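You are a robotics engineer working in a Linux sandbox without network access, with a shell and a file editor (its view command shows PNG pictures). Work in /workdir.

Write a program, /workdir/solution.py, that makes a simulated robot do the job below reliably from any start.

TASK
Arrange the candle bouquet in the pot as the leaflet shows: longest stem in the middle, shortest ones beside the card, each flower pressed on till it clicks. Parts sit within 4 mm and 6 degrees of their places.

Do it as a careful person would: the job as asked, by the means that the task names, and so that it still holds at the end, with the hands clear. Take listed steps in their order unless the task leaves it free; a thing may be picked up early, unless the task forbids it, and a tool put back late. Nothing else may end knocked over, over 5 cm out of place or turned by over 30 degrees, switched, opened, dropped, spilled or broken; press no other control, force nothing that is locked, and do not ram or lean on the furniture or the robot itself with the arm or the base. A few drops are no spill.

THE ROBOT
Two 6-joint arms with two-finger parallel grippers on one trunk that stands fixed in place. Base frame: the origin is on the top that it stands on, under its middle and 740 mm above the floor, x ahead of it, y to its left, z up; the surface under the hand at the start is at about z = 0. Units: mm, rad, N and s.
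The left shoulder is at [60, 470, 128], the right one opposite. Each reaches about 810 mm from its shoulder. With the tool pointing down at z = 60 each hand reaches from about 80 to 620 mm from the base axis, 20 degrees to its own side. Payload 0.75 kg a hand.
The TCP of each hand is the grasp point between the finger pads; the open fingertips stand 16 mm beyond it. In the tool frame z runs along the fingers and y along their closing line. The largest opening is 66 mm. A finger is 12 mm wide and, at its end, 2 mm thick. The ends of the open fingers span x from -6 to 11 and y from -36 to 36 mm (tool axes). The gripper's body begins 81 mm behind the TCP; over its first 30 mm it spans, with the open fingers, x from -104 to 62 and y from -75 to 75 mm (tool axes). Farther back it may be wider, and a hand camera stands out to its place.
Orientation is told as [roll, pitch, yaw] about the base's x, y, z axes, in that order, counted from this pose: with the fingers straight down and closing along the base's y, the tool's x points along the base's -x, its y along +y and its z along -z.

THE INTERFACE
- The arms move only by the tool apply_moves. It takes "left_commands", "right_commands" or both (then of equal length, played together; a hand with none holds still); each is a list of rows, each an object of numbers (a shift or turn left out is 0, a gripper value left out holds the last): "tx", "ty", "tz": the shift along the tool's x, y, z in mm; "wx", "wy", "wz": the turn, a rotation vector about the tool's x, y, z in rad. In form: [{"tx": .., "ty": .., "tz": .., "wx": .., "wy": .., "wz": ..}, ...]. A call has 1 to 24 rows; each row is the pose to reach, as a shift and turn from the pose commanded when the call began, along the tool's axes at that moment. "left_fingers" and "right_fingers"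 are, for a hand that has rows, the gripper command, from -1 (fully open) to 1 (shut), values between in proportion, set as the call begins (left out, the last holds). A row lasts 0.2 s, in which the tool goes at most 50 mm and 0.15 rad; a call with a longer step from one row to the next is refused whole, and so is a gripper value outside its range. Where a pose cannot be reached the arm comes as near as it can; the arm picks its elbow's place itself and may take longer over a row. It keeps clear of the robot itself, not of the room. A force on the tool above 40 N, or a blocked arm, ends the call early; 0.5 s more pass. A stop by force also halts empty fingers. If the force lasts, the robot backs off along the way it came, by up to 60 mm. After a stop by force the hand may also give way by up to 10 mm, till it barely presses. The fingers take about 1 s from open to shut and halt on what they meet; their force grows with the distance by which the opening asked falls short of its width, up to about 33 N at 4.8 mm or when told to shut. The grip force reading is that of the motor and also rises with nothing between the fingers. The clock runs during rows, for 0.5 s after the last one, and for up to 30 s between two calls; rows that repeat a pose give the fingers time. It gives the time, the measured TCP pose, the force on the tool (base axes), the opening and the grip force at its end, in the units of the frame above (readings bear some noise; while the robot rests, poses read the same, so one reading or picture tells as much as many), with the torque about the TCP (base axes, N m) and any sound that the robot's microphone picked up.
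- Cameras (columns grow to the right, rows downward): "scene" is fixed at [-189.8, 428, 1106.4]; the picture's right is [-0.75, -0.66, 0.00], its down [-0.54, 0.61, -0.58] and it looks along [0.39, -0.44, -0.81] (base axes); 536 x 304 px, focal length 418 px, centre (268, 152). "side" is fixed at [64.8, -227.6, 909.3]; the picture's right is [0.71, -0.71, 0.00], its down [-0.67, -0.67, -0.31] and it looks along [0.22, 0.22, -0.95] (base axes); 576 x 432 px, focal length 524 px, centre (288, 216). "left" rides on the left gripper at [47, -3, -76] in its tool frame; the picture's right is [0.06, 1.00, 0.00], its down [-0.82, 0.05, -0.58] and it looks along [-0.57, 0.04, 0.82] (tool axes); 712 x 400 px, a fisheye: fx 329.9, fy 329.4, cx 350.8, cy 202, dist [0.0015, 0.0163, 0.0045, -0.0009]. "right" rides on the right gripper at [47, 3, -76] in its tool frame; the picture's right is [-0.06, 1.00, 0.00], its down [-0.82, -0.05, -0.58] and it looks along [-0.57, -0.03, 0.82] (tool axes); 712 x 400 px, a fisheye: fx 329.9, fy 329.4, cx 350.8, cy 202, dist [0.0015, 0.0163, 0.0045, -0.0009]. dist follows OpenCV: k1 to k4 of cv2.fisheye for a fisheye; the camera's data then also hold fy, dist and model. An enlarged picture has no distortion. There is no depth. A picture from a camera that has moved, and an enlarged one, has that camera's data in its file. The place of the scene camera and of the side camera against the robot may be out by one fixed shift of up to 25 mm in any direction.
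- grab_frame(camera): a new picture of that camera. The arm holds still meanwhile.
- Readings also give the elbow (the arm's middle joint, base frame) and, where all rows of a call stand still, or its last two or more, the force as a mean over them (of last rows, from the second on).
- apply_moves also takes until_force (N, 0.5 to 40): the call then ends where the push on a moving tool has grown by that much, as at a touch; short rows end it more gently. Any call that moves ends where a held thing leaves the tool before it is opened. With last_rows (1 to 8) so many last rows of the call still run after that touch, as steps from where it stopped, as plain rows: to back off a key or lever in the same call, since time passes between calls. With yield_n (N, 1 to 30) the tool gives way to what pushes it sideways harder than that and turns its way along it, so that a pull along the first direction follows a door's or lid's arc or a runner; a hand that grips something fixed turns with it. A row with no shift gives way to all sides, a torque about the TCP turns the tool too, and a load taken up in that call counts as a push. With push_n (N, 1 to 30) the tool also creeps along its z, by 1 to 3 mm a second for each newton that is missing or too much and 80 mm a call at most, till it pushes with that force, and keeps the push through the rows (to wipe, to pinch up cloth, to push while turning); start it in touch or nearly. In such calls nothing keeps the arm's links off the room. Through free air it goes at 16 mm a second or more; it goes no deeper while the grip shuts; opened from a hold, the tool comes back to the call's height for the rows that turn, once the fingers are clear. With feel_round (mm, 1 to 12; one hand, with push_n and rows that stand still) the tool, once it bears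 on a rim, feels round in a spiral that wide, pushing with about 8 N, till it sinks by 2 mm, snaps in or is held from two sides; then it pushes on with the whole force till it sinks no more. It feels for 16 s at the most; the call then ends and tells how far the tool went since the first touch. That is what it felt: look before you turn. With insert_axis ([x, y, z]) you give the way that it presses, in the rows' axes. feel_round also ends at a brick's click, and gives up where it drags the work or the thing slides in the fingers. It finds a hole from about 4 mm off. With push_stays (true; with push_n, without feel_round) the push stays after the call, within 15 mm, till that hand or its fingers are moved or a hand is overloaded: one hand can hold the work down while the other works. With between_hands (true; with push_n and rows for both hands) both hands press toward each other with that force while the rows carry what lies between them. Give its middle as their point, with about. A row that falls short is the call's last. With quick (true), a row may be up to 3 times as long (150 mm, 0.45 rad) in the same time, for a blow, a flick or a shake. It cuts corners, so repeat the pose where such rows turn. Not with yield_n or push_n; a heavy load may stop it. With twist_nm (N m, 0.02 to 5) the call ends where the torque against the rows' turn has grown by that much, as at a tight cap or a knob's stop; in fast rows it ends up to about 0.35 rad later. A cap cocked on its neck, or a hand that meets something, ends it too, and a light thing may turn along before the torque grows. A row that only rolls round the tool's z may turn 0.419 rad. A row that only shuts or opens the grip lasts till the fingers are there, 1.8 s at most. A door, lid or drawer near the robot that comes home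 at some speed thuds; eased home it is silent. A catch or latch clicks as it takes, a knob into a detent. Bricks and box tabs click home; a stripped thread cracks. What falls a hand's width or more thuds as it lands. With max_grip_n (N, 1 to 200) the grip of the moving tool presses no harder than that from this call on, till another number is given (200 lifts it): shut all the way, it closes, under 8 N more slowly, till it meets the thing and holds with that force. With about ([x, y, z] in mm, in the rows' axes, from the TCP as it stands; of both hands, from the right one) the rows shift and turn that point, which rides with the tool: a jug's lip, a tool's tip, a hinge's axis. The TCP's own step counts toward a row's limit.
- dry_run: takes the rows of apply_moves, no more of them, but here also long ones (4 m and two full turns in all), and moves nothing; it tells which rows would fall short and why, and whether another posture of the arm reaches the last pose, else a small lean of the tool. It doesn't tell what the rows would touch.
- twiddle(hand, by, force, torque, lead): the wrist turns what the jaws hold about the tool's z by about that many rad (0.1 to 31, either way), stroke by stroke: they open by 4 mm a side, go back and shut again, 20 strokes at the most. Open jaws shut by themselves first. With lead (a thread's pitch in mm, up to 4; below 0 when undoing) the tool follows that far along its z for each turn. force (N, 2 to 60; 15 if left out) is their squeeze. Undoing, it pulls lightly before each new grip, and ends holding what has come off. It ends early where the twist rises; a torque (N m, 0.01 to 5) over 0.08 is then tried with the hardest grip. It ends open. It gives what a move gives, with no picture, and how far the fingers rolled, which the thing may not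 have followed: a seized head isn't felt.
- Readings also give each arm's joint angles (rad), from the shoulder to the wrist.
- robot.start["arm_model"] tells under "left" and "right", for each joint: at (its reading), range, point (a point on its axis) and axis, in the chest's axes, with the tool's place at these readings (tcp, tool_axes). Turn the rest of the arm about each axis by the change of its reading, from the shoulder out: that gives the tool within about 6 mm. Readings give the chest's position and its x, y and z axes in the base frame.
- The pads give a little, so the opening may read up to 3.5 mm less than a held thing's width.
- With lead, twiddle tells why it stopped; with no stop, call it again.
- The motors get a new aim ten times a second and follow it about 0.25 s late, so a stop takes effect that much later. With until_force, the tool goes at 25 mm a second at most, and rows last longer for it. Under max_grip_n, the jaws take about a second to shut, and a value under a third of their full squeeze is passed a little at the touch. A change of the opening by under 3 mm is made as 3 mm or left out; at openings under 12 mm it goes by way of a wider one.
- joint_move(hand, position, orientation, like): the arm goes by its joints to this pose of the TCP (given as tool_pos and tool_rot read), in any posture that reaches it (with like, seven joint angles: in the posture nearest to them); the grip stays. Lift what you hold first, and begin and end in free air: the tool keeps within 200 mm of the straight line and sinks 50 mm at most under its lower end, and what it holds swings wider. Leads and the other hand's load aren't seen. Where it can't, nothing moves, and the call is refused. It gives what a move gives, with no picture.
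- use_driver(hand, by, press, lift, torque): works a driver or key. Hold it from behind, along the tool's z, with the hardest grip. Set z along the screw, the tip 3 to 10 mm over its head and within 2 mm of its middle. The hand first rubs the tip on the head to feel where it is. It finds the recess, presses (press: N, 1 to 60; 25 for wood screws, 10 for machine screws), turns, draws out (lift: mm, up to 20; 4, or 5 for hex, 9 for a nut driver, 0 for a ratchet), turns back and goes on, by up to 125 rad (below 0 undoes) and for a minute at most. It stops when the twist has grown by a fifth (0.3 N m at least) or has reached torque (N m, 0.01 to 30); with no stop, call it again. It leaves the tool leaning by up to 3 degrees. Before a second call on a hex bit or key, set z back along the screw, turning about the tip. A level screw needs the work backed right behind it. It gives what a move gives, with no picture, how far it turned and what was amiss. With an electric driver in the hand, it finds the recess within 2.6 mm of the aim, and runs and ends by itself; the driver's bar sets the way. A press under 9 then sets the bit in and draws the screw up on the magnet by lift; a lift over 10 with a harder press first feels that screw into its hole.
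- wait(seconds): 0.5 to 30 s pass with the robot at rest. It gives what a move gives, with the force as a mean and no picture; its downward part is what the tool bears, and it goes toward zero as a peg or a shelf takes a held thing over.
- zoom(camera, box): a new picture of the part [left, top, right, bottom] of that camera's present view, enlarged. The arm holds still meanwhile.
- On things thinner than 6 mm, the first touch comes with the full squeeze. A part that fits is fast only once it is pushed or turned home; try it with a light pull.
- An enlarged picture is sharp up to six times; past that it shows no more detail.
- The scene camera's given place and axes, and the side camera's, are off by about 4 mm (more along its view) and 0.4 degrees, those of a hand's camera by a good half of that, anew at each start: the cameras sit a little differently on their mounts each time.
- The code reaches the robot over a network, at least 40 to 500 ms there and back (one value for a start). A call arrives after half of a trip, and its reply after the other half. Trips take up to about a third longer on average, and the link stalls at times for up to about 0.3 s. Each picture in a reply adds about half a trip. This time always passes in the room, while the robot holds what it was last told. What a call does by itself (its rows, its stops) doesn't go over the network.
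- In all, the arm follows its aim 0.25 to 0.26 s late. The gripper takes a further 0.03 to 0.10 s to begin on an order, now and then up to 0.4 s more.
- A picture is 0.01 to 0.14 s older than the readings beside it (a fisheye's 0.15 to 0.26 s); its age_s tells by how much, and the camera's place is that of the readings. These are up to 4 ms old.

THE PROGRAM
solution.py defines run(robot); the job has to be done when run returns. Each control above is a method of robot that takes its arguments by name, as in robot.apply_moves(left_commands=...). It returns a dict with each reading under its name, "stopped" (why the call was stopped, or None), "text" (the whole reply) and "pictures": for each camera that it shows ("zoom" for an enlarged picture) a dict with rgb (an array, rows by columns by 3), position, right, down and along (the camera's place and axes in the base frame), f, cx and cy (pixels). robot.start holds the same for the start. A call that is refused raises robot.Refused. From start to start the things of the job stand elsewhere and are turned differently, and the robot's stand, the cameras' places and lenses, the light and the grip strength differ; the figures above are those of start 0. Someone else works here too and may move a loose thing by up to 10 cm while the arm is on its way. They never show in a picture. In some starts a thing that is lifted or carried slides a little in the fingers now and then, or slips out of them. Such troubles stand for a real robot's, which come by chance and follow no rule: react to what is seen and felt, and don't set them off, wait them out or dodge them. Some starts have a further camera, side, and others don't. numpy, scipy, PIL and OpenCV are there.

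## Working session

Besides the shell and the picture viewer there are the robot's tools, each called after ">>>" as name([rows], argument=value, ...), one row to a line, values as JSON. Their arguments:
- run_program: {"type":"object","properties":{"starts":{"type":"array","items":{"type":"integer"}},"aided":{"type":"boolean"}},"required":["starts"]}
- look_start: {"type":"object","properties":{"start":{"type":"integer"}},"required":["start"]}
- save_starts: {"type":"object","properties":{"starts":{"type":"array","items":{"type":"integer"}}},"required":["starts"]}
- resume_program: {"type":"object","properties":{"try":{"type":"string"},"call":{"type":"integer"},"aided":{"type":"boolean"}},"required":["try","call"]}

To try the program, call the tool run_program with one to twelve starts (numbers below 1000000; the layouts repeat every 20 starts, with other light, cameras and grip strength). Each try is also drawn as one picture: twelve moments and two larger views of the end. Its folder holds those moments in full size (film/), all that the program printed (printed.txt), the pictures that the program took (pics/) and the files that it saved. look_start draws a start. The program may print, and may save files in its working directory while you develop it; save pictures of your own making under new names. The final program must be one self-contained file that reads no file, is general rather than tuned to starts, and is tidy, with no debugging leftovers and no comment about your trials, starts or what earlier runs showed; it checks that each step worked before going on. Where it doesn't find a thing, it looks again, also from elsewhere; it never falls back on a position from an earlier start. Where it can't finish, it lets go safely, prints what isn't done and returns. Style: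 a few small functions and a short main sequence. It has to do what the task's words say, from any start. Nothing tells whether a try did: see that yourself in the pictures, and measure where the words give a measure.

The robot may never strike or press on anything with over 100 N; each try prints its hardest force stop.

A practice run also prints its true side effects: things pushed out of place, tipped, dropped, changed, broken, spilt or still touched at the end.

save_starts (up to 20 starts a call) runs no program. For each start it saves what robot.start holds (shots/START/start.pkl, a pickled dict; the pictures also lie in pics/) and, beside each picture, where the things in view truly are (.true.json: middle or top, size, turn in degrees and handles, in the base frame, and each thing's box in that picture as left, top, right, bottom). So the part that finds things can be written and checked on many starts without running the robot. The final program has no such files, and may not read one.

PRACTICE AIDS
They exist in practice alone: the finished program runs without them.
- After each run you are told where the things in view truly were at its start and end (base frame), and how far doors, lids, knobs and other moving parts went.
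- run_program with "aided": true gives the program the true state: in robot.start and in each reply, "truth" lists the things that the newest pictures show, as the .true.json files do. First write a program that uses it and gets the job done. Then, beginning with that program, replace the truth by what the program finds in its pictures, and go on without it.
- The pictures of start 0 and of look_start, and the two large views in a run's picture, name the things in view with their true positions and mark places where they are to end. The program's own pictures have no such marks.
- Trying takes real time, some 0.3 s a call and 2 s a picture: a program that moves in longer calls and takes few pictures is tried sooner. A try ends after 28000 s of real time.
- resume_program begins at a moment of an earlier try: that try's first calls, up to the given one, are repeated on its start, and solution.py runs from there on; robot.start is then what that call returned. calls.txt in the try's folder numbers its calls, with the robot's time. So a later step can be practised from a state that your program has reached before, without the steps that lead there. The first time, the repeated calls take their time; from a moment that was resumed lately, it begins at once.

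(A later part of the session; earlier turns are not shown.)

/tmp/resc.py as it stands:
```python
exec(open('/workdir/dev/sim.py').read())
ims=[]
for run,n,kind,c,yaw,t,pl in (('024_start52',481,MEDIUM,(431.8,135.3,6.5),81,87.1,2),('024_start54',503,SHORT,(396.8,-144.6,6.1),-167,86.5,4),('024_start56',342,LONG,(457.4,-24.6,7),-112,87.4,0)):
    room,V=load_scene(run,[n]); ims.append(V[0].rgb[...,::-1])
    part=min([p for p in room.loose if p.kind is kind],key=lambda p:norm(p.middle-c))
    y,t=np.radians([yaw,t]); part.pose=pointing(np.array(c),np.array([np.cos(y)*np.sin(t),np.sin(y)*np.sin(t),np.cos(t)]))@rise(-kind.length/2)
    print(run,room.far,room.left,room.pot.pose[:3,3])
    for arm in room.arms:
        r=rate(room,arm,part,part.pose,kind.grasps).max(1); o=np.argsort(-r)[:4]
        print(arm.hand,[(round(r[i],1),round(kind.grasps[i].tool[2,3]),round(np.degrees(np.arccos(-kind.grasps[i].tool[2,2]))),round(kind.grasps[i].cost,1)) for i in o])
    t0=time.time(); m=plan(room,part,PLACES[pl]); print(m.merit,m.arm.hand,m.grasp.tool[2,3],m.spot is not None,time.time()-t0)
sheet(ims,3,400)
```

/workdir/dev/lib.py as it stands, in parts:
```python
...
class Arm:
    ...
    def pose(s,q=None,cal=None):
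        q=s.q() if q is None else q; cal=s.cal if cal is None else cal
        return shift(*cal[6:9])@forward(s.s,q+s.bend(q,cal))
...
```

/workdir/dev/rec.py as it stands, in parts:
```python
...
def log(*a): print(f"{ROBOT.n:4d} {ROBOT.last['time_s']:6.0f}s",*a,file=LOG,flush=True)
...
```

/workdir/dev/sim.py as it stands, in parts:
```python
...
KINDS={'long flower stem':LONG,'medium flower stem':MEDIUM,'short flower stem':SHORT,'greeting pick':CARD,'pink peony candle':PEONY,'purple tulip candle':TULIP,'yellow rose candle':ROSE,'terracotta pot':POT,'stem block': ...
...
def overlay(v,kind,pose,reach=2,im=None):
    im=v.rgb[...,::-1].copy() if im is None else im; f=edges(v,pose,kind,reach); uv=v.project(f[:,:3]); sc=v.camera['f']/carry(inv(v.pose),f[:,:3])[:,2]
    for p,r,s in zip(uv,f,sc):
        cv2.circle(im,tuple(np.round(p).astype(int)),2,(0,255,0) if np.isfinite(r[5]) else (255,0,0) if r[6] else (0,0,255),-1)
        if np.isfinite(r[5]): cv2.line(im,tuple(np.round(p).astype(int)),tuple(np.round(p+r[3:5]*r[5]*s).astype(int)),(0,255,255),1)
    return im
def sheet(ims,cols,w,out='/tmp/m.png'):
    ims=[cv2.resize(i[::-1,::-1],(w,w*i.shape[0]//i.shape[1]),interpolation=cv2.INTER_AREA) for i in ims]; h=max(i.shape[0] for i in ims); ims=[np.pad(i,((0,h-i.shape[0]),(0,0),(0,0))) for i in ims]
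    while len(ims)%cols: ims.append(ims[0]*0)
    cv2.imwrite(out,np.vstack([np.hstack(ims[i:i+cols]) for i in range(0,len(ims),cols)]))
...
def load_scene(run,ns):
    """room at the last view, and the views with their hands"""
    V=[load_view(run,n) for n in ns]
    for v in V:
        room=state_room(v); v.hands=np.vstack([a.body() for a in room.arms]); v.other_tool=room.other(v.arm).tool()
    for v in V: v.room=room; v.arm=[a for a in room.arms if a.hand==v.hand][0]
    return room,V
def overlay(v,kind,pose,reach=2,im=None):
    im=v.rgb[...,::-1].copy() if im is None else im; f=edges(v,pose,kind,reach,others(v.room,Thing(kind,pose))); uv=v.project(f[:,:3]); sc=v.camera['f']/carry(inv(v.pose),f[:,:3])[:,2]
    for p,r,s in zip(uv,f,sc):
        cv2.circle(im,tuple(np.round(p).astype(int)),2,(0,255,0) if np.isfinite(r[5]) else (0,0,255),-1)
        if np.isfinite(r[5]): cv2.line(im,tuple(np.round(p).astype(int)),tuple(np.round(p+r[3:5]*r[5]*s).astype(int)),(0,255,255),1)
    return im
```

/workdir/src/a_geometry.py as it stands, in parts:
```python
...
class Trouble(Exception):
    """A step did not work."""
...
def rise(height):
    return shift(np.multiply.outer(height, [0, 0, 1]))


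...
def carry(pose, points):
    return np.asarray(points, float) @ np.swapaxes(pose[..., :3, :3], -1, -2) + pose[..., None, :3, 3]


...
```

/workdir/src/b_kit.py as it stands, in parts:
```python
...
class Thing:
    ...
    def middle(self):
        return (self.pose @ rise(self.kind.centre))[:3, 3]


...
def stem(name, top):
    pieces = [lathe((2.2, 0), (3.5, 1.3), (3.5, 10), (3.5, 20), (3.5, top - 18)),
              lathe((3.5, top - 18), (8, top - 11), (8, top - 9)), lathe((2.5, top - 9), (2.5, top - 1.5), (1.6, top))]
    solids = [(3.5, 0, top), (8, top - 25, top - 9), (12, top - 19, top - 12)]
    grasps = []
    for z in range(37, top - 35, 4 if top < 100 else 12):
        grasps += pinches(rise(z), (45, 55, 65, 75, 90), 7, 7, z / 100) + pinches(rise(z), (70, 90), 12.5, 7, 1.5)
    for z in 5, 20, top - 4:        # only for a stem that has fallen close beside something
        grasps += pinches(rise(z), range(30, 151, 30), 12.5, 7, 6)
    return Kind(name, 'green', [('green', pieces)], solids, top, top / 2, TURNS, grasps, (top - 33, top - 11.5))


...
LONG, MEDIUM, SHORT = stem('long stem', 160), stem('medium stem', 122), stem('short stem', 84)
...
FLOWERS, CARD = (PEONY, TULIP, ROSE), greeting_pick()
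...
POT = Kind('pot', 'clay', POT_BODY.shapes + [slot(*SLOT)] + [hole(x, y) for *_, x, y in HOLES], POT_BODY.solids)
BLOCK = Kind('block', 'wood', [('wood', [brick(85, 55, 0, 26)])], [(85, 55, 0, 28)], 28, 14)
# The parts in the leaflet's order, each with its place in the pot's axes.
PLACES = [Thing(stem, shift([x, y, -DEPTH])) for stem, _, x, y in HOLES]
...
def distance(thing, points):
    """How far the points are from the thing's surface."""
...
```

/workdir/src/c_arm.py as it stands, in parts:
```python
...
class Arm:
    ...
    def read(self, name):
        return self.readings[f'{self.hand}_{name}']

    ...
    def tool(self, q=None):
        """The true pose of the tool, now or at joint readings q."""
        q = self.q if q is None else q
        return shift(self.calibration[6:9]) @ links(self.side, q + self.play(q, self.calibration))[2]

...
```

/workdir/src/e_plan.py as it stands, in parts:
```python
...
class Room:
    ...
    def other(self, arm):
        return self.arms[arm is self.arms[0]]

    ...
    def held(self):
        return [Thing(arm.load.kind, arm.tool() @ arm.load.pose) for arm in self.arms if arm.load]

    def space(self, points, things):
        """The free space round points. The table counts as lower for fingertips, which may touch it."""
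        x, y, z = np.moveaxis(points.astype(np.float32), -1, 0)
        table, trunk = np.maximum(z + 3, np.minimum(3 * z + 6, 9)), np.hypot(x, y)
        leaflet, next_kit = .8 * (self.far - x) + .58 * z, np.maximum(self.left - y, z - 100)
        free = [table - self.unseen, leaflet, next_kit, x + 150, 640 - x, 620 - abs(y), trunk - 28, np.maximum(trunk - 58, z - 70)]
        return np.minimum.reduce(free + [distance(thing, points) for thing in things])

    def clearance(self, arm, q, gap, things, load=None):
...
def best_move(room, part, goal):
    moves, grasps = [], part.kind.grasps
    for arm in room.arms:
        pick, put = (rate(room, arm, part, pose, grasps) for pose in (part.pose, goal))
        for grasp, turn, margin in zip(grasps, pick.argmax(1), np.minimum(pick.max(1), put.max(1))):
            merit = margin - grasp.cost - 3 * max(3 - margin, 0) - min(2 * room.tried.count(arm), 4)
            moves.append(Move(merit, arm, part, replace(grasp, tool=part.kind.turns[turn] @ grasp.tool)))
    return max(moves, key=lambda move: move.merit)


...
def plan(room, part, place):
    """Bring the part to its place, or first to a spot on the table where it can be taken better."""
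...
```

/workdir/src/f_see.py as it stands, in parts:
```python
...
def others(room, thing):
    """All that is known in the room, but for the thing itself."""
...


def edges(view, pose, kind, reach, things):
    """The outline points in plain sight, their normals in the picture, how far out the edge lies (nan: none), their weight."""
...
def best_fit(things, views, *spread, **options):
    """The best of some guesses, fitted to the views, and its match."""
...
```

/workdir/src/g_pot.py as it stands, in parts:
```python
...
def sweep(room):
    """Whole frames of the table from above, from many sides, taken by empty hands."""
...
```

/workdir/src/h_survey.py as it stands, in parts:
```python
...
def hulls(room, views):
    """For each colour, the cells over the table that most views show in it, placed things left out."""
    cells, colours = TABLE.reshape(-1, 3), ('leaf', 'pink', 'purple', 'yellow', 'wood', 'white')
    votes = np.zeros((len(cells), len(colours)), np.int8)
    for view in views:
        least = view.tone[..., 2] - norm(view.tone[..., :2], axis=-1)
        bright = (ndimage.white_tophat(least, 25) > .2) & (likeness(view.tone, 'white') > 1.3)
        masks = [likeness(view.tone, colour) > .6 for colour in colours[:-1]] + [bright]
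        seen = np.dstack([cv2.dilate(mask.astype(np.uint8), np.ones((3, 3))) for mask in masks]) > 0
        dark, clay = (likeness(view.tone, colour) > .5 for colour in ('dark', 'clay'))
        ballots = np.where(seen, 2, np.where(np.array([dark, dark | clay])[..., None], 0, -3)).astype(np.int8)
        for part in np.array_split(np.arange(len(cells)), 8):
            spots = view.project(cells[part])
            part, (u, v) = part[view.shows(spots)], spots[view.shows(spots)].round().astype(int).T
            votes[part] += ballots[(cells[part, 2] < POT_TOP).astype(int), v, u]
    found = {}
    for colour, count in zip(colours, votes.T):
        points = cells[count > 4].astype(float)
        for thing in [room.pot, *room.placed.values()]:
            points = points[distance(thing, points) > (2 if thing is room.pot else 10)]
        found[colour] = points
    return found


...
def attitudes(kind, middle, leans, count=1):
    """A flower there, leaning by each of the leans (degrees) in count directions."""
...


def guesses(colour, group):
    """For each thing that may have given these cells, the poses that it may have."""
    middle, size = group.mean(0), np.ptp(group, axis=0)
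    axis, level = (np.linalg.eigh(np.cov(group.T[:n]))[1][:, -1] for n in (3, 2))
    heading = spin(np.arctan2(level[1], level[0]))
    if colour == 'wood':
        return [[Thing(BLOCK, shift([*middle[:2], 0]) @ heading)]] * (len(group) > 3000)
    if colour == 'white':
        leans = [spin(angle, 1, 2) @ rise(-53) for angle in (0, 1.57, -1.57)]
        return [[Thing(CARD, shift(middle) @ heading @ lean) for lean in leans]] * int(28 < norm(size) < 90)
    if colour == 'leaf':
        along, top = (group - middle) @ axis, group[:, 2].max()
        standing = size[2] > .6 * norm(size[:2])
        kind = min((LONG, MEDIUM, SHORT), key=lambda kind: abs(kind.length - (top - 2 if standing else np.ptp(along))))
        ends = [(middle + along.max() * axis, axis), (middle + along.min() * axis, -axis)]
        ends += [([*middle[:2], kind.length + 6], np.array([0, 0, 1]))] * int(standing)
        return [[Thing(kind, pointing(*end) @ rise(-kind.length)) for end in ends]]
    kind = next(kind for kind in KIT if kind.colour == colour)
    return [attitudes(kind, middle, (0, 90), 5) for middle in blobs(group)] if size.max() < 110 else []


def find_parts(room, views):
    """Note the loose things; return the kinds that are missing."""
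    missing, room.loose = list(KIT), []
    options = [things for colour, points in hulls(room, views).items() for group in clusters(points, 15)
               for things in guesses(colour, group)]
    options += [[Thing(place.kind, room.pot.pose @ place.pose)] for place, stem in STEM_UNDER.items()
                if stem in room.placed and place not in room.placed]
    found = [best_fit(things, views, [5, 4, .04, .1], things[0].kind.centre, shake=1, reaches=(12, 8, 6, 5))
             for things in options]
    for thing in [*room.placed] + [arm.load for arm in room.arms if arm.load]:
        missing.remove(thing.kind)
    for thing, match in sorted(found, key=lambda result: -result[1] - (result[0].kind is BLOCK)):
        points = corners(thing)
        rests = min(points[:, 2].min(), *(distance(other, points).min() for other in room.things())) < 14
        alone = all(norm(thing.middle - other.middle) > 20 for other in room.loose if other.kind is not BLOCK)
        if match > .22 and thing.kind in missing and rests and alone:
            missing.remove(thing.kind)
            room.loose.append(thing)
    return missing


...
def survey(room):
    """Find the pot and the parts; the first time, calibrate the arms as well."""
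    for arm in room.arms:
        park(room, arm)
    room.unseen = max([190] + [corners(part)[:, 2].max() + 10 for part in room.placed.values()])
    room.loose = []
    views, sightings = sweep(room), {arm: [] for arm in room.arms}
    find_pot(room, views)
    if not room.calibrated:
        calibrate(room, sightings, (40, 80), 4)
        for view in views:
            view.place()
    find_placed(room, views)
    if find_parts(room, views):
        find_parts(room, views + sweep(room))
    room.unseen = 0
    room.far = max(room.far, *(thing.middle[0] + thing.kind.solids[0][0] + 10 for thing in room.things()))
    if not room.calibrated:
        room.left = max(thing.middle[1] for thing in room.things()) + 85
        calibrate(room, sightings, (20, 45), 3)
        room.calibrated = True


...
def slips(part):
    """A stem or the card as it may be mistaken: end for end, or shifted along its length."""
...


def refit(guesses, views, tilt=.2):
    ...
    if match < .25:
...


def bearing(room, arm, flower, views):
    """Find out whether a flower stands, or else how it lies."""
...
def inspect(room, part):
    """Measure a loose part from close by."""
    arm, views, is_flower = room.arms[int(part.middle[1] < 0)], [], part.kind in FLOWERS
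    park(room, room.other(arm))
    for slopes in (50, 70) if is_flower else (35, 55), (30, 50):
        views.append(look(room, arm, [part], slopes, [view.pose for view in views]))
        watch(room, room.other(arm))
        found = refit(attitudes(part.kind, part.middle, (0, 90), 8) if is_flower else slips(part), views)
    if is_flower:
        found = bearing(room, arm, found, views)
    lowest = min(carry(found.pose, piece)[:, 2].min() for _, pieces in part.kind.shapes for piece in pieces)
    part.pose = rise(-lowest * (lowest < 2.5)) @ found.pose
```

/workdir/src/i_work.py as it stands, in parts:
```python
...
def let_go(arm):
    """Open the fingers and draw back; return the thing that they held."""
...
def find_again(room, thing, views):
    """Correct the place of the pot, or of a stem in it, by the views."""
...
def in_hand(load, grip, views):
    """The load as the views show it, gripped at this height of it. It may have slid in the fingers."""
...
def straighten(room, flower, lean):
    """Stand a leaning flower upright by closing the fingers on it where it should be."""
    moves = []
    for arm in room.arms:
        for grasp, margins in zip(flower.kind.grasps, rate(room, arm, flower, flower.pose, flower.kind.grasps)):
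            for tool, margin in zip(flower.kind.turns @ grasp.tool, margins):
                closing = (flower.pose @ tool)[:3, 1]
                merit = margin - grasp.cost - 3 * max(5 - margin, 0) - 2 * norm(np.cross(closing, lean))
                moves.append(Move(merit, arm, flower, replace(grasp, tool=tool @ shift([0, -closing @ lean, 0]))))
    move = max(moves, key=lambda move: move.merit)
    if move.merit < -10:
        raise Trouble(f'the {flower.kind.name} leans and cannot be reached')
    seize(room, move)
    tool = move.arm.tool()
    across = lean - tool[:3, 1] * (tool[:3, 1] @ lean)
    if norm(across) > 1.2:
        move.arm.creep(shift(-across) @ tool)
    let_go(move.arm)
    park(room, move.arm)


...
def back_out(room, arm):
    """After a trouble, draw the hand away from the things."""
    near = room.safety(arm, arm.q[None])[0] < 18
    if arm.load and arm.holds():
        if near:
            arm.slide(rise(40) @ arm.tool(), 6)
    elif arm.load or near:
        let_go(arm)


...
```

```bash
cd /workdir && python - <<'E'
def sub(f,a,b):
    s=open(f).read(); assert s.count(a)==1,(f,a,s.count(a)); open(f,'w').write(s.replace(a,b))
f='src/h_survey.py'
sub(f,"        points = cells[count > 4].astype(float)\n","        points = cells[(count > 4) & ((cells[:, 2] < 20) | (colour != 'wood'))].astype(float)\n")
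sub(f,"(len(group) > 3000)","(len(group) > 2000)")
sub(f,"""        if match > .22 and thing.kind in missing and rests and alone:""",
"""        ours = all(thing.middle[1] < other.middle[1] + 100 for other in room.loose if other.kind is BLOCK)
        if match > .22 and thing.kind in missing and rests and alone and ours:""")
sub(f,"""    if find_parts(room, views):
        find_parts(room, views + sweep(room))
""","""    if find_parts(room, views) and BLOCK in find_parts(room, views + sweep(room)):
        raise Trouble('the block is not to be seen')
""")
f='src/e_plan.py'
sub(f,'''        """The free space round points. The table counts as lower for fingertips, which may touch it."""
        x, y, z = np.moveaxis(points.astype(np.float32), -1, 0)
        table, trunk = np.maximum(z + 3, np.minimum(3 * z + 6, 9)), np.hypot(x, y)
        leaflet, next_kit = .8 * (self.far - x) + .58 * z, np.maximum(self.left - y, z - 100)
        free = [table - self.unseen, leaflet, next_kit, x + 150, 640 - x, 620 - abs(y), trunk - 28, np.maximum(trunk - 58, z - 70)]
        return np.minimum.reduce(free + [distance(thing, points) for thing in things])
''','''        """The free space round points. The table and the block count as lower for fingertips, which may touch them."""
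        x, y, z = np.moveaxis(points.astype(np.float32), -1, 0)
        top = np.minimum.reduce([z] + [distance(thing, points) for thing in things if thing.kind is BLOCK])
        table, trunk = np.maximum(top + 3, np.minimum(3 * top + 6, 9)) - self.unseen, np.hypot(x, y)
        leaflet, next_kit = .8 * (self.far - x) + .58 * z, np.maximum(self.left - y, z - 100)
        free = [table, leaflet, next_kit, x + 150, 640 - x, 620 - abs(y), trunk - 28, np.maximum(trunk - 58, z - 70)]
        return np.minimum.reduce(free + [distance(thing, points) for thing in things if thing.kind is not BLOCK])
''')
sub(f,"merit = margin - grasp.cost - 3 * max(3 - margin, 0) - min(2 * room.tried.count(arm), 4)","merit = margin - grasp.cost - 3 * max(3 - margin, 0) - 9 * (margin < 0) - min(2 * room.tried.count(arm), 4)")
sub('src/i_work.py',"""    if move.merit < -10:
        raise Trouble(f'the {part.kind.name} cannot be brought""","""    if move.merit < -18:
        raise Trouble(f'the {part.kind.name} cannot be brought""")
sub('src/b_kit.py',"12.5, 7, 6)","12.5, 7, 5)")
E
./lg 024_start57 | tail -22; python /tmp/resc.py | grep -v "^left\|^right"
```

```text
1261 CHECK 6 1.4 [ 0.4 -0.3 -1.4] true 0.9 t0
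1273 PLAN rose[298.7 -95.2 18.5 y-2 t0.0](300 -97 19 y-91 t0) right merit 7.9 tilt 40 z 19 w 38 9 
1328 # apply_moves None snap
1353 CHECK 9 0.5 [ 0.2 0.2 -0.4] true 0.7 t0
1365 PLAN rose[269.3 -263.5 18.5 y-2 t0.0](270 -266 19 y-139 t0) right merit 8.2 tilt 30 z 20 w 38 8 
1422 # apply_moves None snap
1447 CHECK 8 1.6 [ 1.6 -0.1 0.3] true 2.6 t2
1459 PLAN greet[310.1 152.9 37.5 y96 t1.1](312 150 38 y-83 t0) left merit 6.0 tilt 60 z 62 w 42 10 
1480 # DROP lift greet[310.4 153.6 86.4 y97 t1.4](311 150 85 y-83 t2)
1483 TROUBLE let go on purpose ['attempt', 'arrange', 'work', '<lambda>', '_drop']
1539 PLAN greet[331.3 174.3 28.1 y87 t91.1](332 172 30 y-2 t90) left merit -24.5 tilt 60 z 61 w 4 10 RELAY [138.9 243.9 4. ]
1539 TROUBLE the greeting pick cannot be brought to its place ['attempt', 'arrange', 'work']
1590 PLAN greet[331.1 173.8 26.6 y87 t83.5](332 172 30 y-2 t90) left merit -21.7 tilt 75 z 52 w 42 10 RELAY [123.1 120.8 4. ]
1590 TROUBLE the greeting pick cannot be brought to its place ['attempt', 'arrange', 'work']
1634 TROUBLE the greeting pick is not where it was ['attempt', 'arrange', 'work', 'inspect', 'refit']
1685 PLAN greet[329.0 175.1 28.2 y88 t92.2](332 172 30 y-2 t90) left merit -18.5 tilt 30 z 59 w 42 10 
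1685 TROUBLE the greeting pick cannot be brought to its place ['attempt', 'arrange', 'work']
1735 PLAN greet[333.0 213.1 29.3 y-93 t93.7](332 172 30 y-2 t90) right merit -25.0 tilt 60 z 61 w 4 10 RELAY [133.7 233.9 4. ]
1735 TROUBLE the greeting pick cannot be brought to its place ['attempt', 'arrange', 'work']
1785 PLAN greet[330.6 174.6 29.2 y86 t92.8](332 172 30 y-2 t90) left merit -19.3 tilt 30 z 59 w 42 10 
1785 TROUBLE the greeting pick cannot be brought to its place ['attempt', 'arrange', 'work']
1786 END 10
024_start52 445.87708880565066 382.4167126147347 [363.6 132.9  75. ]
-23.648762262564688 left 56.566042558696054 False 9.655046463012695
024_start54 451.0997429863772 261.4784371639764 [333.4 -30.4  75. ]
-0.7597672149427899 right 89.45429399400243 False 8.22392988204956
024_start56 470.45061110449325 269.33850167000236 [383.3 -22.5  75. ]
-0.7752912772707514 right 159.04570600599757 False 19.157524585723877
```

```bash
cd /workdir && python - <<'E'
def sub(f,a,b):
    s=open(f).read(); assert s.count(a)==1,(f,a,s.count(a)); open(f,'w').write(s.replace(a,b))
f='src/e_plan.py'
sub(f,"np.minimum.reduce([z] + [distance","np.minimum.reduce([z - self.unseen] + [distance")
sub(f,"np.minimum(3 * top + 6, 9)) - self.unseen, np.hypot","np.minimum(3 * top + 6, 9)), np.hypot")
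sub('src/b_kit.py',"[(85, 55, 0, 28)], 28, 14)","[(89, 59, 0, 28)], 28, 14)")
sub('src/h_survey.py',"""    part.pose = rise(-lowest * (lowest < 2.5)) @ found.pose""","""    gap = lowest - BLOCK.length * (lowest > 21)     # it rests on the table or on the block
    part.pose = rise(-gap * (gap < 2.5)) @ found.pose""")
sub('src/i_work.py','''    elif arm.load or near:
        let_go(arm)
''','''    elif near or arm.load and arm.read('finger_gap') > 1:
        let_go(arm)
    else:
        arm.load = None
''')
E
cat > /tmp/card.py <<'E'
exec(open('/workdir/dev/sim.py').read())
import re
ims=[]
for l in open('/workdir/runs/024_start57/log.txt'):
    m=re.search(r'^ *(\d+).*refit (\[\d+, \d+\]) greet',l)
    if m and int(m[1])>1500:
        ns=eval(m[2]); room,V=load_scene('024_start57',ns); part=[p for p in room.loose if p.kind is CARD][0]
        try: found=refit(slips(refit(slips(part),V[:1])),V)
        except Trouble as e: print(e); continue
        lowest=min(carry(found.pose, piece)[:, 2].min() for _, pieces in part.kind.shapes for piece in pieces); gap=lowest-28*(lowest>21); part.pose=rise(-gap*(gap<2.5))@found.pose
        mv=plan(room,part,PLACES[10]); print(ns,(part.pose@rise(32))[:3,3],part.pose[:3,2],part.pose[:3,0],'%.1f'%lowest,'merit %.1f'%mv.merit,mv.grasp.width,mv.spot is None,[(t.kind.name,t.middle) for t in room.loose if t.kind is BLOCK])
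        ims+=[overlay(v,CARD,found.pose) for v in V]
sheet(ims,4,330)
E
python /tmp/card.py
```

```text
[1531, 1537] [331.5 174.2  30.8] [ 0.1  1.  -0. ] [ 1.  -0.1  0. ] 24.8 merit 3.0 42 False [('block', array([367.9, 185.8,  13.4]))]
[1582, 1588] [331.  173.7  26.4] [0.  1.  0.1] [-1.  0. -0.] 21.0 merit -5.5 42 False [('block', array([367.8, 186. ,  13.7]))]
[1677, 1683] [328.8 175.1  31.4] [ 0.  1. -0.] [ 1. -0. -0.] 24.3 merit 3.0 42 False [('block', array([367.3, 186.4,  14. ]))]
[1727, 1733] [331.3 174.   32.1] [0.  1.  0.1] [-1.  0. -0.] 22.2 merit 5.8 42 True [('block', array([367.9, 186.1,  14.5]))]
[1778, 1783] [330.8 174.6  31.8] [ 0.1  1.  -0. ] [ 1.  -0.1  0. ] 25.0 merit 3.1 42 False [('block', array([367.1, 186.2,  13. ]))]
```

View /tmp/m.png

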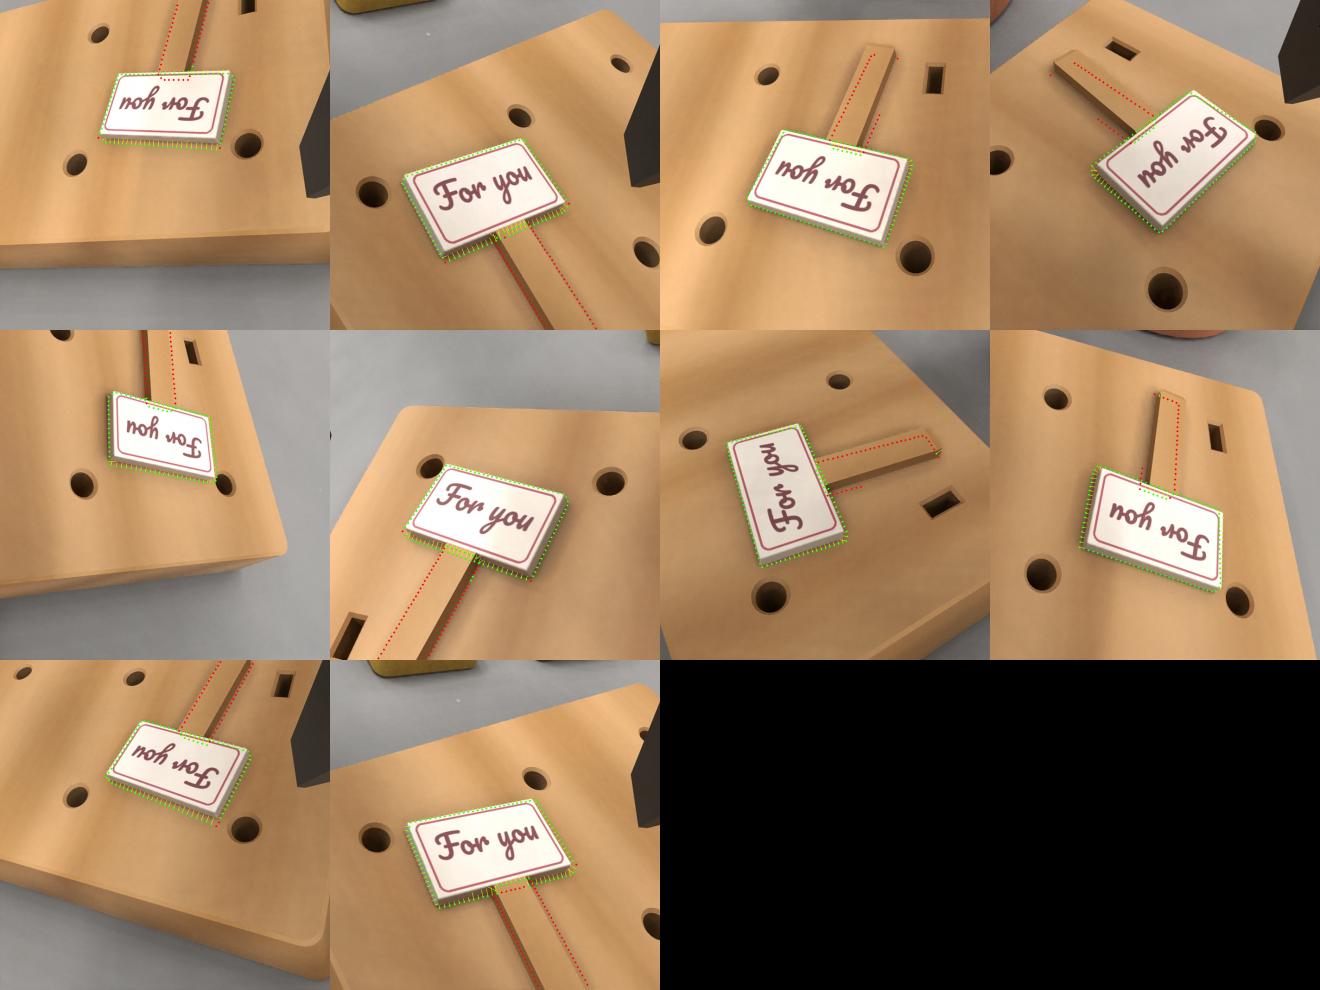

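```bash
cd /workdir && sed -i 's/(lowest > 21)     #/(lowest > 18)     #/' src/h_survey.py && cat > dev/regress.py <<'E'
exec(open('/workdir/dev/sim.py').read())
import re
def centre(t): return (t.pose@rise(t.kind.length/2))[:3,3]
PAT=r'^ *(\d+).*best (measure|in_hand|refit) (\[[\d, ]+\]) (\w+) ?\[([-\d. ]+) y(-?\d+) t([\d.]+)\](\([^)]*\))? m([\d.]+)'
for run in sys.argv[1:]:
    L=open(f'/workdir/runs/{run}/log.txt').read().split('\n'); M=[(i,m) for i,l in enumerate(L) for m in [re.search(PAT,l)] if m]; n=0; out=[]
    for k,(i,m) in enumerate(M):
        ns=eval(m[3]); c=np.array(m[5].split(),float); kind=[v for v in KINDS.values() if v.name[:5].strip()==m[4] and v is not POT][0]
        if m[2]!='refit' and kind not in FLOWERS and float(m[9])<=.65 and M[k-1][1][3]!=m[3]:
            room,V=load_scene(run,ns); arm=[a for a in room.arms if a.load][0]; find_again(room,room.pot,V)
            for view in V: view.pose = arm.tool() @ inv(view.other_tool) @ view.pose
            f=in_hand(*room.held(),inv(arm.load.pose)[2,3],V); out.append('H%s:%.1f'%(m[4][0],norm(centre(f)-c)))
        if m[2]=='refit' and 'PLAN' in L[i+1] and (kind not in FLOWERS or len(ns)==3):
            room,V=load_scene(run,ns); part=min([p for p in room.loose if p.kind is kind],key=lambda p:norm(centre(p)-c))
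            y,t=np.radians([float(m[6]),float(m[7])]); a=np.array([np.cos(y)*np.sin(t),np.sin(y)*np.sin(t),np.cos(t)])
            if kind in FLOWERS:
                found=refit(attitudes(kind,part.middle,(0,90),8),V[:2]); look=lambda *a:V[2]; f=bearing(room,None,found,V[:2])
            else: f=refit(slips(part),V)
            out.append('I%s:%.1f/%.0f'%(m[4][0],norm(centre(f)-c),np.degrees(np.arccos(min(1,f.pose[:3,2]@a)))))
    print(run,*out,flush=True)
E
(python dev/regress.py 022_start22 022_start24 022_start27 022_start35 022_start38 024_start49 > /tmp/r1.txt 2>&1 &) ; python dev/regress.py 023_start26 023_start28 023_start31 023_start33 023_start39 023_start55 024_start57; sleep 5; cat /tmp/r1.txt
```

```text
023_start26 Il:0.1/2 Hl:0.4 Hl:0.1 Im:0.1/0 Im:0.4/1 Hm:0.1 Hm:0.2 Is:0.1/0 Is:0.1/1 Hs:0.1 It:0.0/0 It:0.1/0 Ig:0.1/1
023_start28 Il:1.0/3 Im:0.2/1 Im:0.1/0 Hm:0.2 Is:0.1/2 Is:0.2/1 It:0.1/0 It:0.0/0 Ig:0.6/0
023_start31 Il:0.8/3 Im:0.1/0 Im:0.0/0 Is:0.9/0 Is:0.2/1 It:0.1/0 Ig:0.8/2
023_start33 Il:0.8/4 Im:0.1/0 Im:1.0/0 Is:0.4/1 Is:0.1/0 It:0.1/0 Ig:0.1/0
023_start39 Il:0.8/2 Im:0.8/0 Im:0.1/1 Hm:0.2 Hm:0.1 Is:0.1/0 Is:0.1/0 It:0.0/0 Ig:0.2/1
023_start55 Il:0.1/3 Hl:0.1 Hl:0.1 Im:1.0/1 Im:0.8/0 Hm:0.1 Hm:0.2 Is:0.2/1 Is:0.7/0 It:0.1/0 Ig:0.8/1
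024_start57 Il:0.0/4 Im:0.9/1 Im:0.8/0 Im:0.3/0 Im:0.4/1 Is:0.1/1 Is:0.5/0 Ip:5.3/87 Ip:0.9/30 Ip:8.7/48 It:0.1/0 It:0.1/0 Ig:0.1/2 Ig:0.3/1 Ig:0.0/0 Ig:0.3/0 Ig:0.0/0 Ig:0.0/0
022_start22 Il:0.4/2 Hl:0.2 Hl:0.1 Im:0.1/0 Im:0.2/1 Hm:0.1 Hm:36.5 Is:0.1/0 Is:0.1/1 It:0.1/0 It:0.1/0 Ig:1.4/1 Hg:0.0
022_start24 Il:0.4/0 Hl:0.2 Im:0.1/3 Im:0.1/0 Hm:0.4 Is:0.1/2 Is:0.1/0 It:0.1/0 It:0.1/0 Ig:0.0/4 Ig:2.9/2
022_start27 Il:0.8/3 Hl:0.2 Im:0.1/1 Im:0.1/0 Is:0.1/0 Is:0.7/0 It:0.1/0 Ig:0.1/3
022_start35 Il:0.7/3 Im:0.6/1 Hm:0.1 Hm:0.1 Im:0.2/0 Ig:0.8/0 Is:0.5/1 Is:0.1/0 It:0.1/0
022_start38 Il:0.8/3 Hl:0.3 Hl:0.7 Im:0.1/1 Hm:0.2 Hm:0.1 Im:0.8/0 Hm:0.1 Is:0.1/0 Is:0.0/0 Is:0.1/3 It:0.0/0 It:0.1/0 Ig:0.1/1 Ig:0.1/0 Hg:0.1
024_start49 Il:0.1/1 Hl:22.5 Hl:0.4 Hl:0.3 Im:0.1/0 Hm:0.1 Hm:0.1 Im:19.8/0 Is:0.6/0 Is:0.2/2 Hs:0.2 Is:0.1/0 Hs:0.2 It:0.1/0 It:0.0/0 Ir:2.2/76 Ir:2.4/95 Ir:0.9/32
```

```bash
cd /workdir && (python dev/surveytest.py 022_start22 022_start24 022_start27 022_start35 022_start38 024_start49 024_start57 > /tmp/r2.txt 2>&1 &) ; python dev/surveytest.py 023_start26 023_start28 023_start31 023_start33 023_start39 023_start55 024_start52 024_start56; while pgrep -f surveytest >/dev/null; do sleep 3; done; cat /tmp/r2.txt
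```

```text
023_start26 5 12 b5/88 t4/92 t5/87 r3/83 p7/76 r2/76 m6/79 l7/72 s7/74 m7/65 s7/75 g7/55 
023_start28 5 12 b1/91 r2/96 t2/96 r2/91 t2/91 p4/74 l3/81 m4/81 s4/89 m4/73 s2/72 g1/64 
023_start31 5 12 b7/83 r5/85 r5/83 p7/83 t7/79 m7/81 t5/67 s7/75 m7/75 s5/76 l7/66 g7/61 
023_start31 515 12 b8/82 r5/84 p8/74 r5/71 t5/75 t4/65 g6/58 
023_start31 1030 12 b8/78 g7/57 
023_start31 1183 12 b7/84 
023_start33 5 12 b2/87 t3/93 r3/90 p4/75 r2/76 m4/88 t2/74 l4/79 m4/80 s4/86 s3/77 g2/60 
023_start33 678 12 b3/82 r3/87 r3/79 t4/73 g2/61 
023_start39 5 12 b4/86 r3/90 t2/88 t3/87 r3/85 p5/74 s5/77 s6/83 m5/76 l5/65 m6/68 g3/64 
023_start39 510 12 b4/85 r3/84 t9/83 r2/73 t2/75 p3/59 g2/66 
023_start55 5 12 b3/87 p6/86 t5/82 r7/74 t4/75 l6/80 s4/85 m6/86 r6/65 s4/82 m6/65 g5/52 
023_start55 981 12 b4/86 g5/60 
023_start55 1128 12 b3/84 
024_start52 127 12 b3/90 r5/96 t4/92 t4/88 r3/87 m3/78 s8/78 p5/67 m3/83 s4/80 g4/63 l8/57 
024_start52 361 12 b3/81 r4/78 t4/78 r5/66 t6/67 p99/48 s4/71 s3/72 m6/54 m6/59 g3/61 
024_start52 487 12 b2/79 t3/86 r4/80 m7/76 r4/71 p4/70 t5/59 s3/64 s3/58 g46/42 
024_start52 536 12 b2/80 r6/83 r5/84 t3/79 t6/75 p4/75 s3/75 s4/71 g3/63 MISS medium stem
024_start52 623 12 b2/86 r6/96 t4/92 r4/88 t3/78 s4/89 s5/85 p4/64 m6/65 g3/67 
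024_start56 5 12 b4/79 r5/82 p4/80 t3/80 t8/78 r4/75 l6/77 m5/83 m5/64 s4/77 s6/61 g4/53 
024_start56 159 12 b5/71 r3/98 r3/91 t3/91 t4/83 p5/67 m5/73 m5/74 s5/79 s5/68 g5/56 
024_start56 206 12 b5/74 r3/97 t2/98 r5/93 t8/85 p5/83 m7/77 s4/83 m4/71 s3/50 g39/68 
024_start56 259 12 b3/80 r4/89 t3/91 r6/88 t4/79 p6/62 m7/74 s6/78 m7/70 s5/70 g4/52 MISS long stem
024_start56 348 12 b3/87 r3/84 t3/84 r5/82 t9/78 m5/76 s5/77 m5/72 p8/59 s4/74 g4/64 MISS long stem
022_start22 5 12 b5/79 r3/86 t5/86 t3/76 r2/71 p6/62 m6/65 l6/59 m5/64 s5/69 s5/65 g5/53 
022_start24 5 12 b5/80 t9/85 r7/85 t1/78 r6/73 p4/71 l7/75 m7/75 m9/72 s6/79 s6/70 g6/56 
022_start24 328 11 b4/67 r6/82 r6/78 t9/77 t1/73 p4/72 s7/71 s6/57 g5/51 
022_start27 5 12 b5/79 t5/81 r5/85 r5/79 t10/80 p5/69 m6/71 l6/61 m6/65 s4/66 s5/70 g3/59 
022_start35 5 12 b1/84 r4/89 t3/79 t3/78 r3/76 l5/77 p5/56 s5/84 m5/77 m5/77 s3/74 g4/63 
022_start35 253 11 b2/87 t3/83 r4/67 t4/61 s5/73 s5/76 r4/58 m5/69 g5/64 p3/48 
022_start35 391 11 b2/80 t3/99 r3/96 r2/91 t8/85 s6/79 s6/81 p4/63 g6/60 
022_start35 873 11 b1/88 t9/60 r5/51 r6/41 
022_start35 941 11 b1/85 t9/62 r6/52 r4/51 
022_start38 5 12 b6/78 r6/86 r6/77 t5/73 t4/73 l7/79 p7/63 m8/70 s6/72 m8/62 s5/62 g6/57 
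024_start49 96 12 b4/89 r5/88 t2/89 t3/77 r4/72 s4/83 p3/52 m5/62 m8/51 g3/60 s10/59 l8/46 
024_start49 247 11 b4/74 t3/98 r5/98 t3/87 r6/84 p7/66 g2/59 s30/39 m8/48 s10/49 m8/30 
024_start49 564 12 b4/86 r3/75 t3/81 t3/74 p9/60 r4/57 s17/60 g3/61 s6/61 
024_start49 805 12 b4/88 p4/95 r4/74 t3/74 t3/72 r3/65 g4/62 
024_start49 1164 12 b4/80 r2/69 r2/69 g4/58 
024_start57 5 12 b2/87 r2/84 t6/78 t2/78 p4/66 l4/77 m5/78 m5/81 s4/80 r3/59 s4/76 g3/60 
024_start57 235 12 b3/85 r3/97 t8/91 r3/83 m4/70 t3/68 m7/77 s6/75 s3/74 g2/65 p2/44 
024_start57 635 12 b2/86 r3/85 r2/79 t5/80 t7/79 g4/66 p3/40 
024_start57 689 12 b3/86 r4/83 r5/80 t7/77 t7/66 p3/69 g3/60 
024_start57 767 12 b2/87 r3/85 t8/88 r4/74 t7/67 g3/67 p4/52 
```

```bash
cd /workdir && grep -E "best measure.*mediu" runs/022_start22/log.txt | cut -c1-140 | awk 'NR%2==1' ; grep -E "best measure.*long" runs/024_start49/log.txt | cut -c1-140 | awk 'NR%2==1'; grep -E "best refit.*mediu" runs/024_start49/log.txt | cut -c1-140
```

```text
 240    398s     best measure [235, 240] mediu[400.5 -12.8 163.2 y-88 t0.5](400 -16 165 y-78 t1) m0.72 d [ 1.7 -0.8  1.  -0.5 -0.7  0. ]
 249    415s     best measure [245, 249] mediu[400.8 -11.5 142.4 y-88 t0.1](400 -15 143 y-78 t0) m0.78 d [-0.1  0.2  1.1  0.  -0.2 -0. ]
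 317    538s     best measure [313, 317] mediu[400.5 58.4 163.7 y-88 t1.7](401 53 164 y-44 t1) m0.59 d [-2.8  1.5  1.5  0.   1.5 -0. ]
 327    559s     best measure [323, 327] mediu[397.9 55.1 139.5 y-88 t0.4](399 51 140 y-44 t0) m0.49 d [ 0.9 -0.1  0.6 -0.1 -0.2 -0. ]
 326    492s     best measure [322, 326] long [397.3 34.4 182.3 y-133 t4.6](393 35 161 y16 t6) m0.41 d [ 2.  -3.6  0.  -3.8 -2.2  0. ]
 335    505s     best measure [331, 335] long [395.8 33.9 172.5 y-133 t0.8](393 34 173 y16 t1) m0.50 d [ 0.7  0.6  0.   0.4 -0.7  0. ]
 345    524s     best measure [341, 345] long [395.1 34.9 157.9 y-132 t0.3](393 35 159 y16 t0) m0.54 d [ 0.2 -0.4 -0.2  0.2 -0.2 -0. ]
 374    576s     best refit [372] mediu[432.4 235.0 63.9 y-125 t5.4](425 239 67 y-77 t0) m0.82 d [ 6.3  9.6  1.4  5.1 -2.6 -2.1]
 380    584s     best refit [372, 378] mediu[428.5 238.6 64.7 y-129 t0.6](425 239 67 y-77 t0) m0.68 d [ 4.7 -1.1  2.  -0.  -2.2 -5.8]
 454    709s     best refit [452] mediu[359.3 286.5 61.5 y-5 t2.2](354 281 67 y-77 t0) m0.79 d [ 1.4  1.   1.9 -2.3 -0.4 -3.2]
 460    717s     best refit [452, 458] mediu[357.3 280.9 64.5 y-14 t0.3](354 281 67 y-77 t0) m0.71 d [  0.2  -2.3   4.9   0.   -0.9 -12.3]
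```

```bash
cd /workdir && cat > /tmp/ax2.py <<'E'
exec(open('/workdir/dev/sim.py').read())
def c(t): return (t.pose@rise(t.kind.length/2))[:3,3], round(np.degrees(np.arccos(t.pose[2,2])),1)
room,V=load_scene('022_start22',[323,327]); arm=[a for a in room.arms if a.load][0]; find_again(room,room.pot,V)
for view in V: view.pose = arm.tool() @ inv(view.other_tool) @ view.pose
load=room.held()[0]; g=inv(arm.load.pose)[2,3]; R=[]
for s in slips(load):
    f,m=best_fit([s],V,[6,6,.2,.1],g,reaches=(16,8,5,3,2,1.5)); R.append((m,f)); print(c(f),'%.2f'%m,[len(edges(v,f.pose,f.kind,1.5,others(room,f))) for v in V])
f=max(R,key=lambda r:r[0])[1]
ims=[overlay(v,MEDIUM,p) for p in (R[6][1].pose,f.pose) for v in V]
room,V=load_scene('024_start49',[372,378]); print([c(p) for p in room.loose if p.kind is MEDIUM])
room,V=load_scene('024_start49',[452,458]); print([c(p) for p in room.loose if p.kind is MEDIUM]); p=[p for p in room.loose if p.kind is MEDIUM][0]
for s in slips(p):
    f,m=best_fit([s],V,[5,4,.2,.4],p.kind.centre,shake=1,reaches=(8,5,4,3,2,1.5)); print(c(f),'%.2f'%m)
sheet(ims,2,600)
E
python /tmp/ax2.py
```

```text
(array([397.4,  54.6, 103. ]), np.float64(1.3)) 0.49 [35, 21]
(array([397.6,  54.9, 103. ]), np.float64(178.7)) 0.59 [33, 20]
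(array([399.5,  56.1, 114.8]), np.float64(6.6)) 0.42 [41, 24]
(array([398.2,  55.3, 137.9]), np.float64(179.6)) 0.29 [56, 45]
(array([397.9,  55.1, 139.2]), np.float64(0.5)) 0.47 [59, 50]
(array([398.1,  55.2, 138.7]), np.float64(179.7)) 0.31 [56, 46]
(array([397.8,  55.1, 139.4]), np.float64(0.5)) 0.46 [59, 50]
(array([398.1,  55.4, 139.1]), np.float64(179.8)) 0.30 [54, 45]
(array([397.8,  55.2, 139.7]), np.float64(0.4)) 0.44 [57, 49]
(array([398. ,  55.1, 139.3]), np.float64(179.8)) 0.32 [52, 45]
(array([397.9,  54.7, 162.8]), np.float64(0.3)) 0.26 [41, 60]
(array([398.2,  55.1, 158.4]), np.float64(179.2)) 0.15 [47, 56]
(array([398.1,  54.6, 171.8]), np.float64(1.6)) 0.22 [37, 62]
(array([398.3,  55.1, 176.1]), np.float64(178.5)) 0.15 [40, 57]
[(array([358.1, 283. ,  59.6]), np.float64(1.2)), (array([430.6, 240.2,  62.9]), np.float64(2.7))]
[(array([358.1, 283. ,  59.6]), np.float64(1.2))]
(array([357.6, 281. ,  24. ]), np.float64(1.7)) 0.21
(array([357., 281.,  26.]), np.float64(179.5)) 0.47
(array([357.5, 280.8,  36.9]), np.float64(0.3)) 0.29
(array([357. , 280.4,  36.6]), np.float64(179.2)) 0.54
(array([357.5, 280.8,  52. ]), np.float64(0.2)) 0.46
(array([357.2, 280.8,  58.5]), np.float64(179.9)) 0.54
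(array([357.5, 280.8,  64.5]), np.float64(0.2)) 0.70
(array([357.4, 280.8,  60.4]), np.float64(179.8)) 0.55
(array([357.5, 280.7,  65.1]), np.float64(0.4)) 0.71
(array([357.5, 281.1,  80.3]), np.float64(179.4)) 0.48
(array([357.5, 280.7,  84.3]), np.float64(0.3)) 0.71
(array([357.3, 280.6,  84.1]), np.float64(179.3)) 0.48
(array([357.7, 280.6,  94.7]), np.float64(1.2)) 0.65
(array([357.9, 280.7,  96.7]), np.float64(178.5)) 0.42
```

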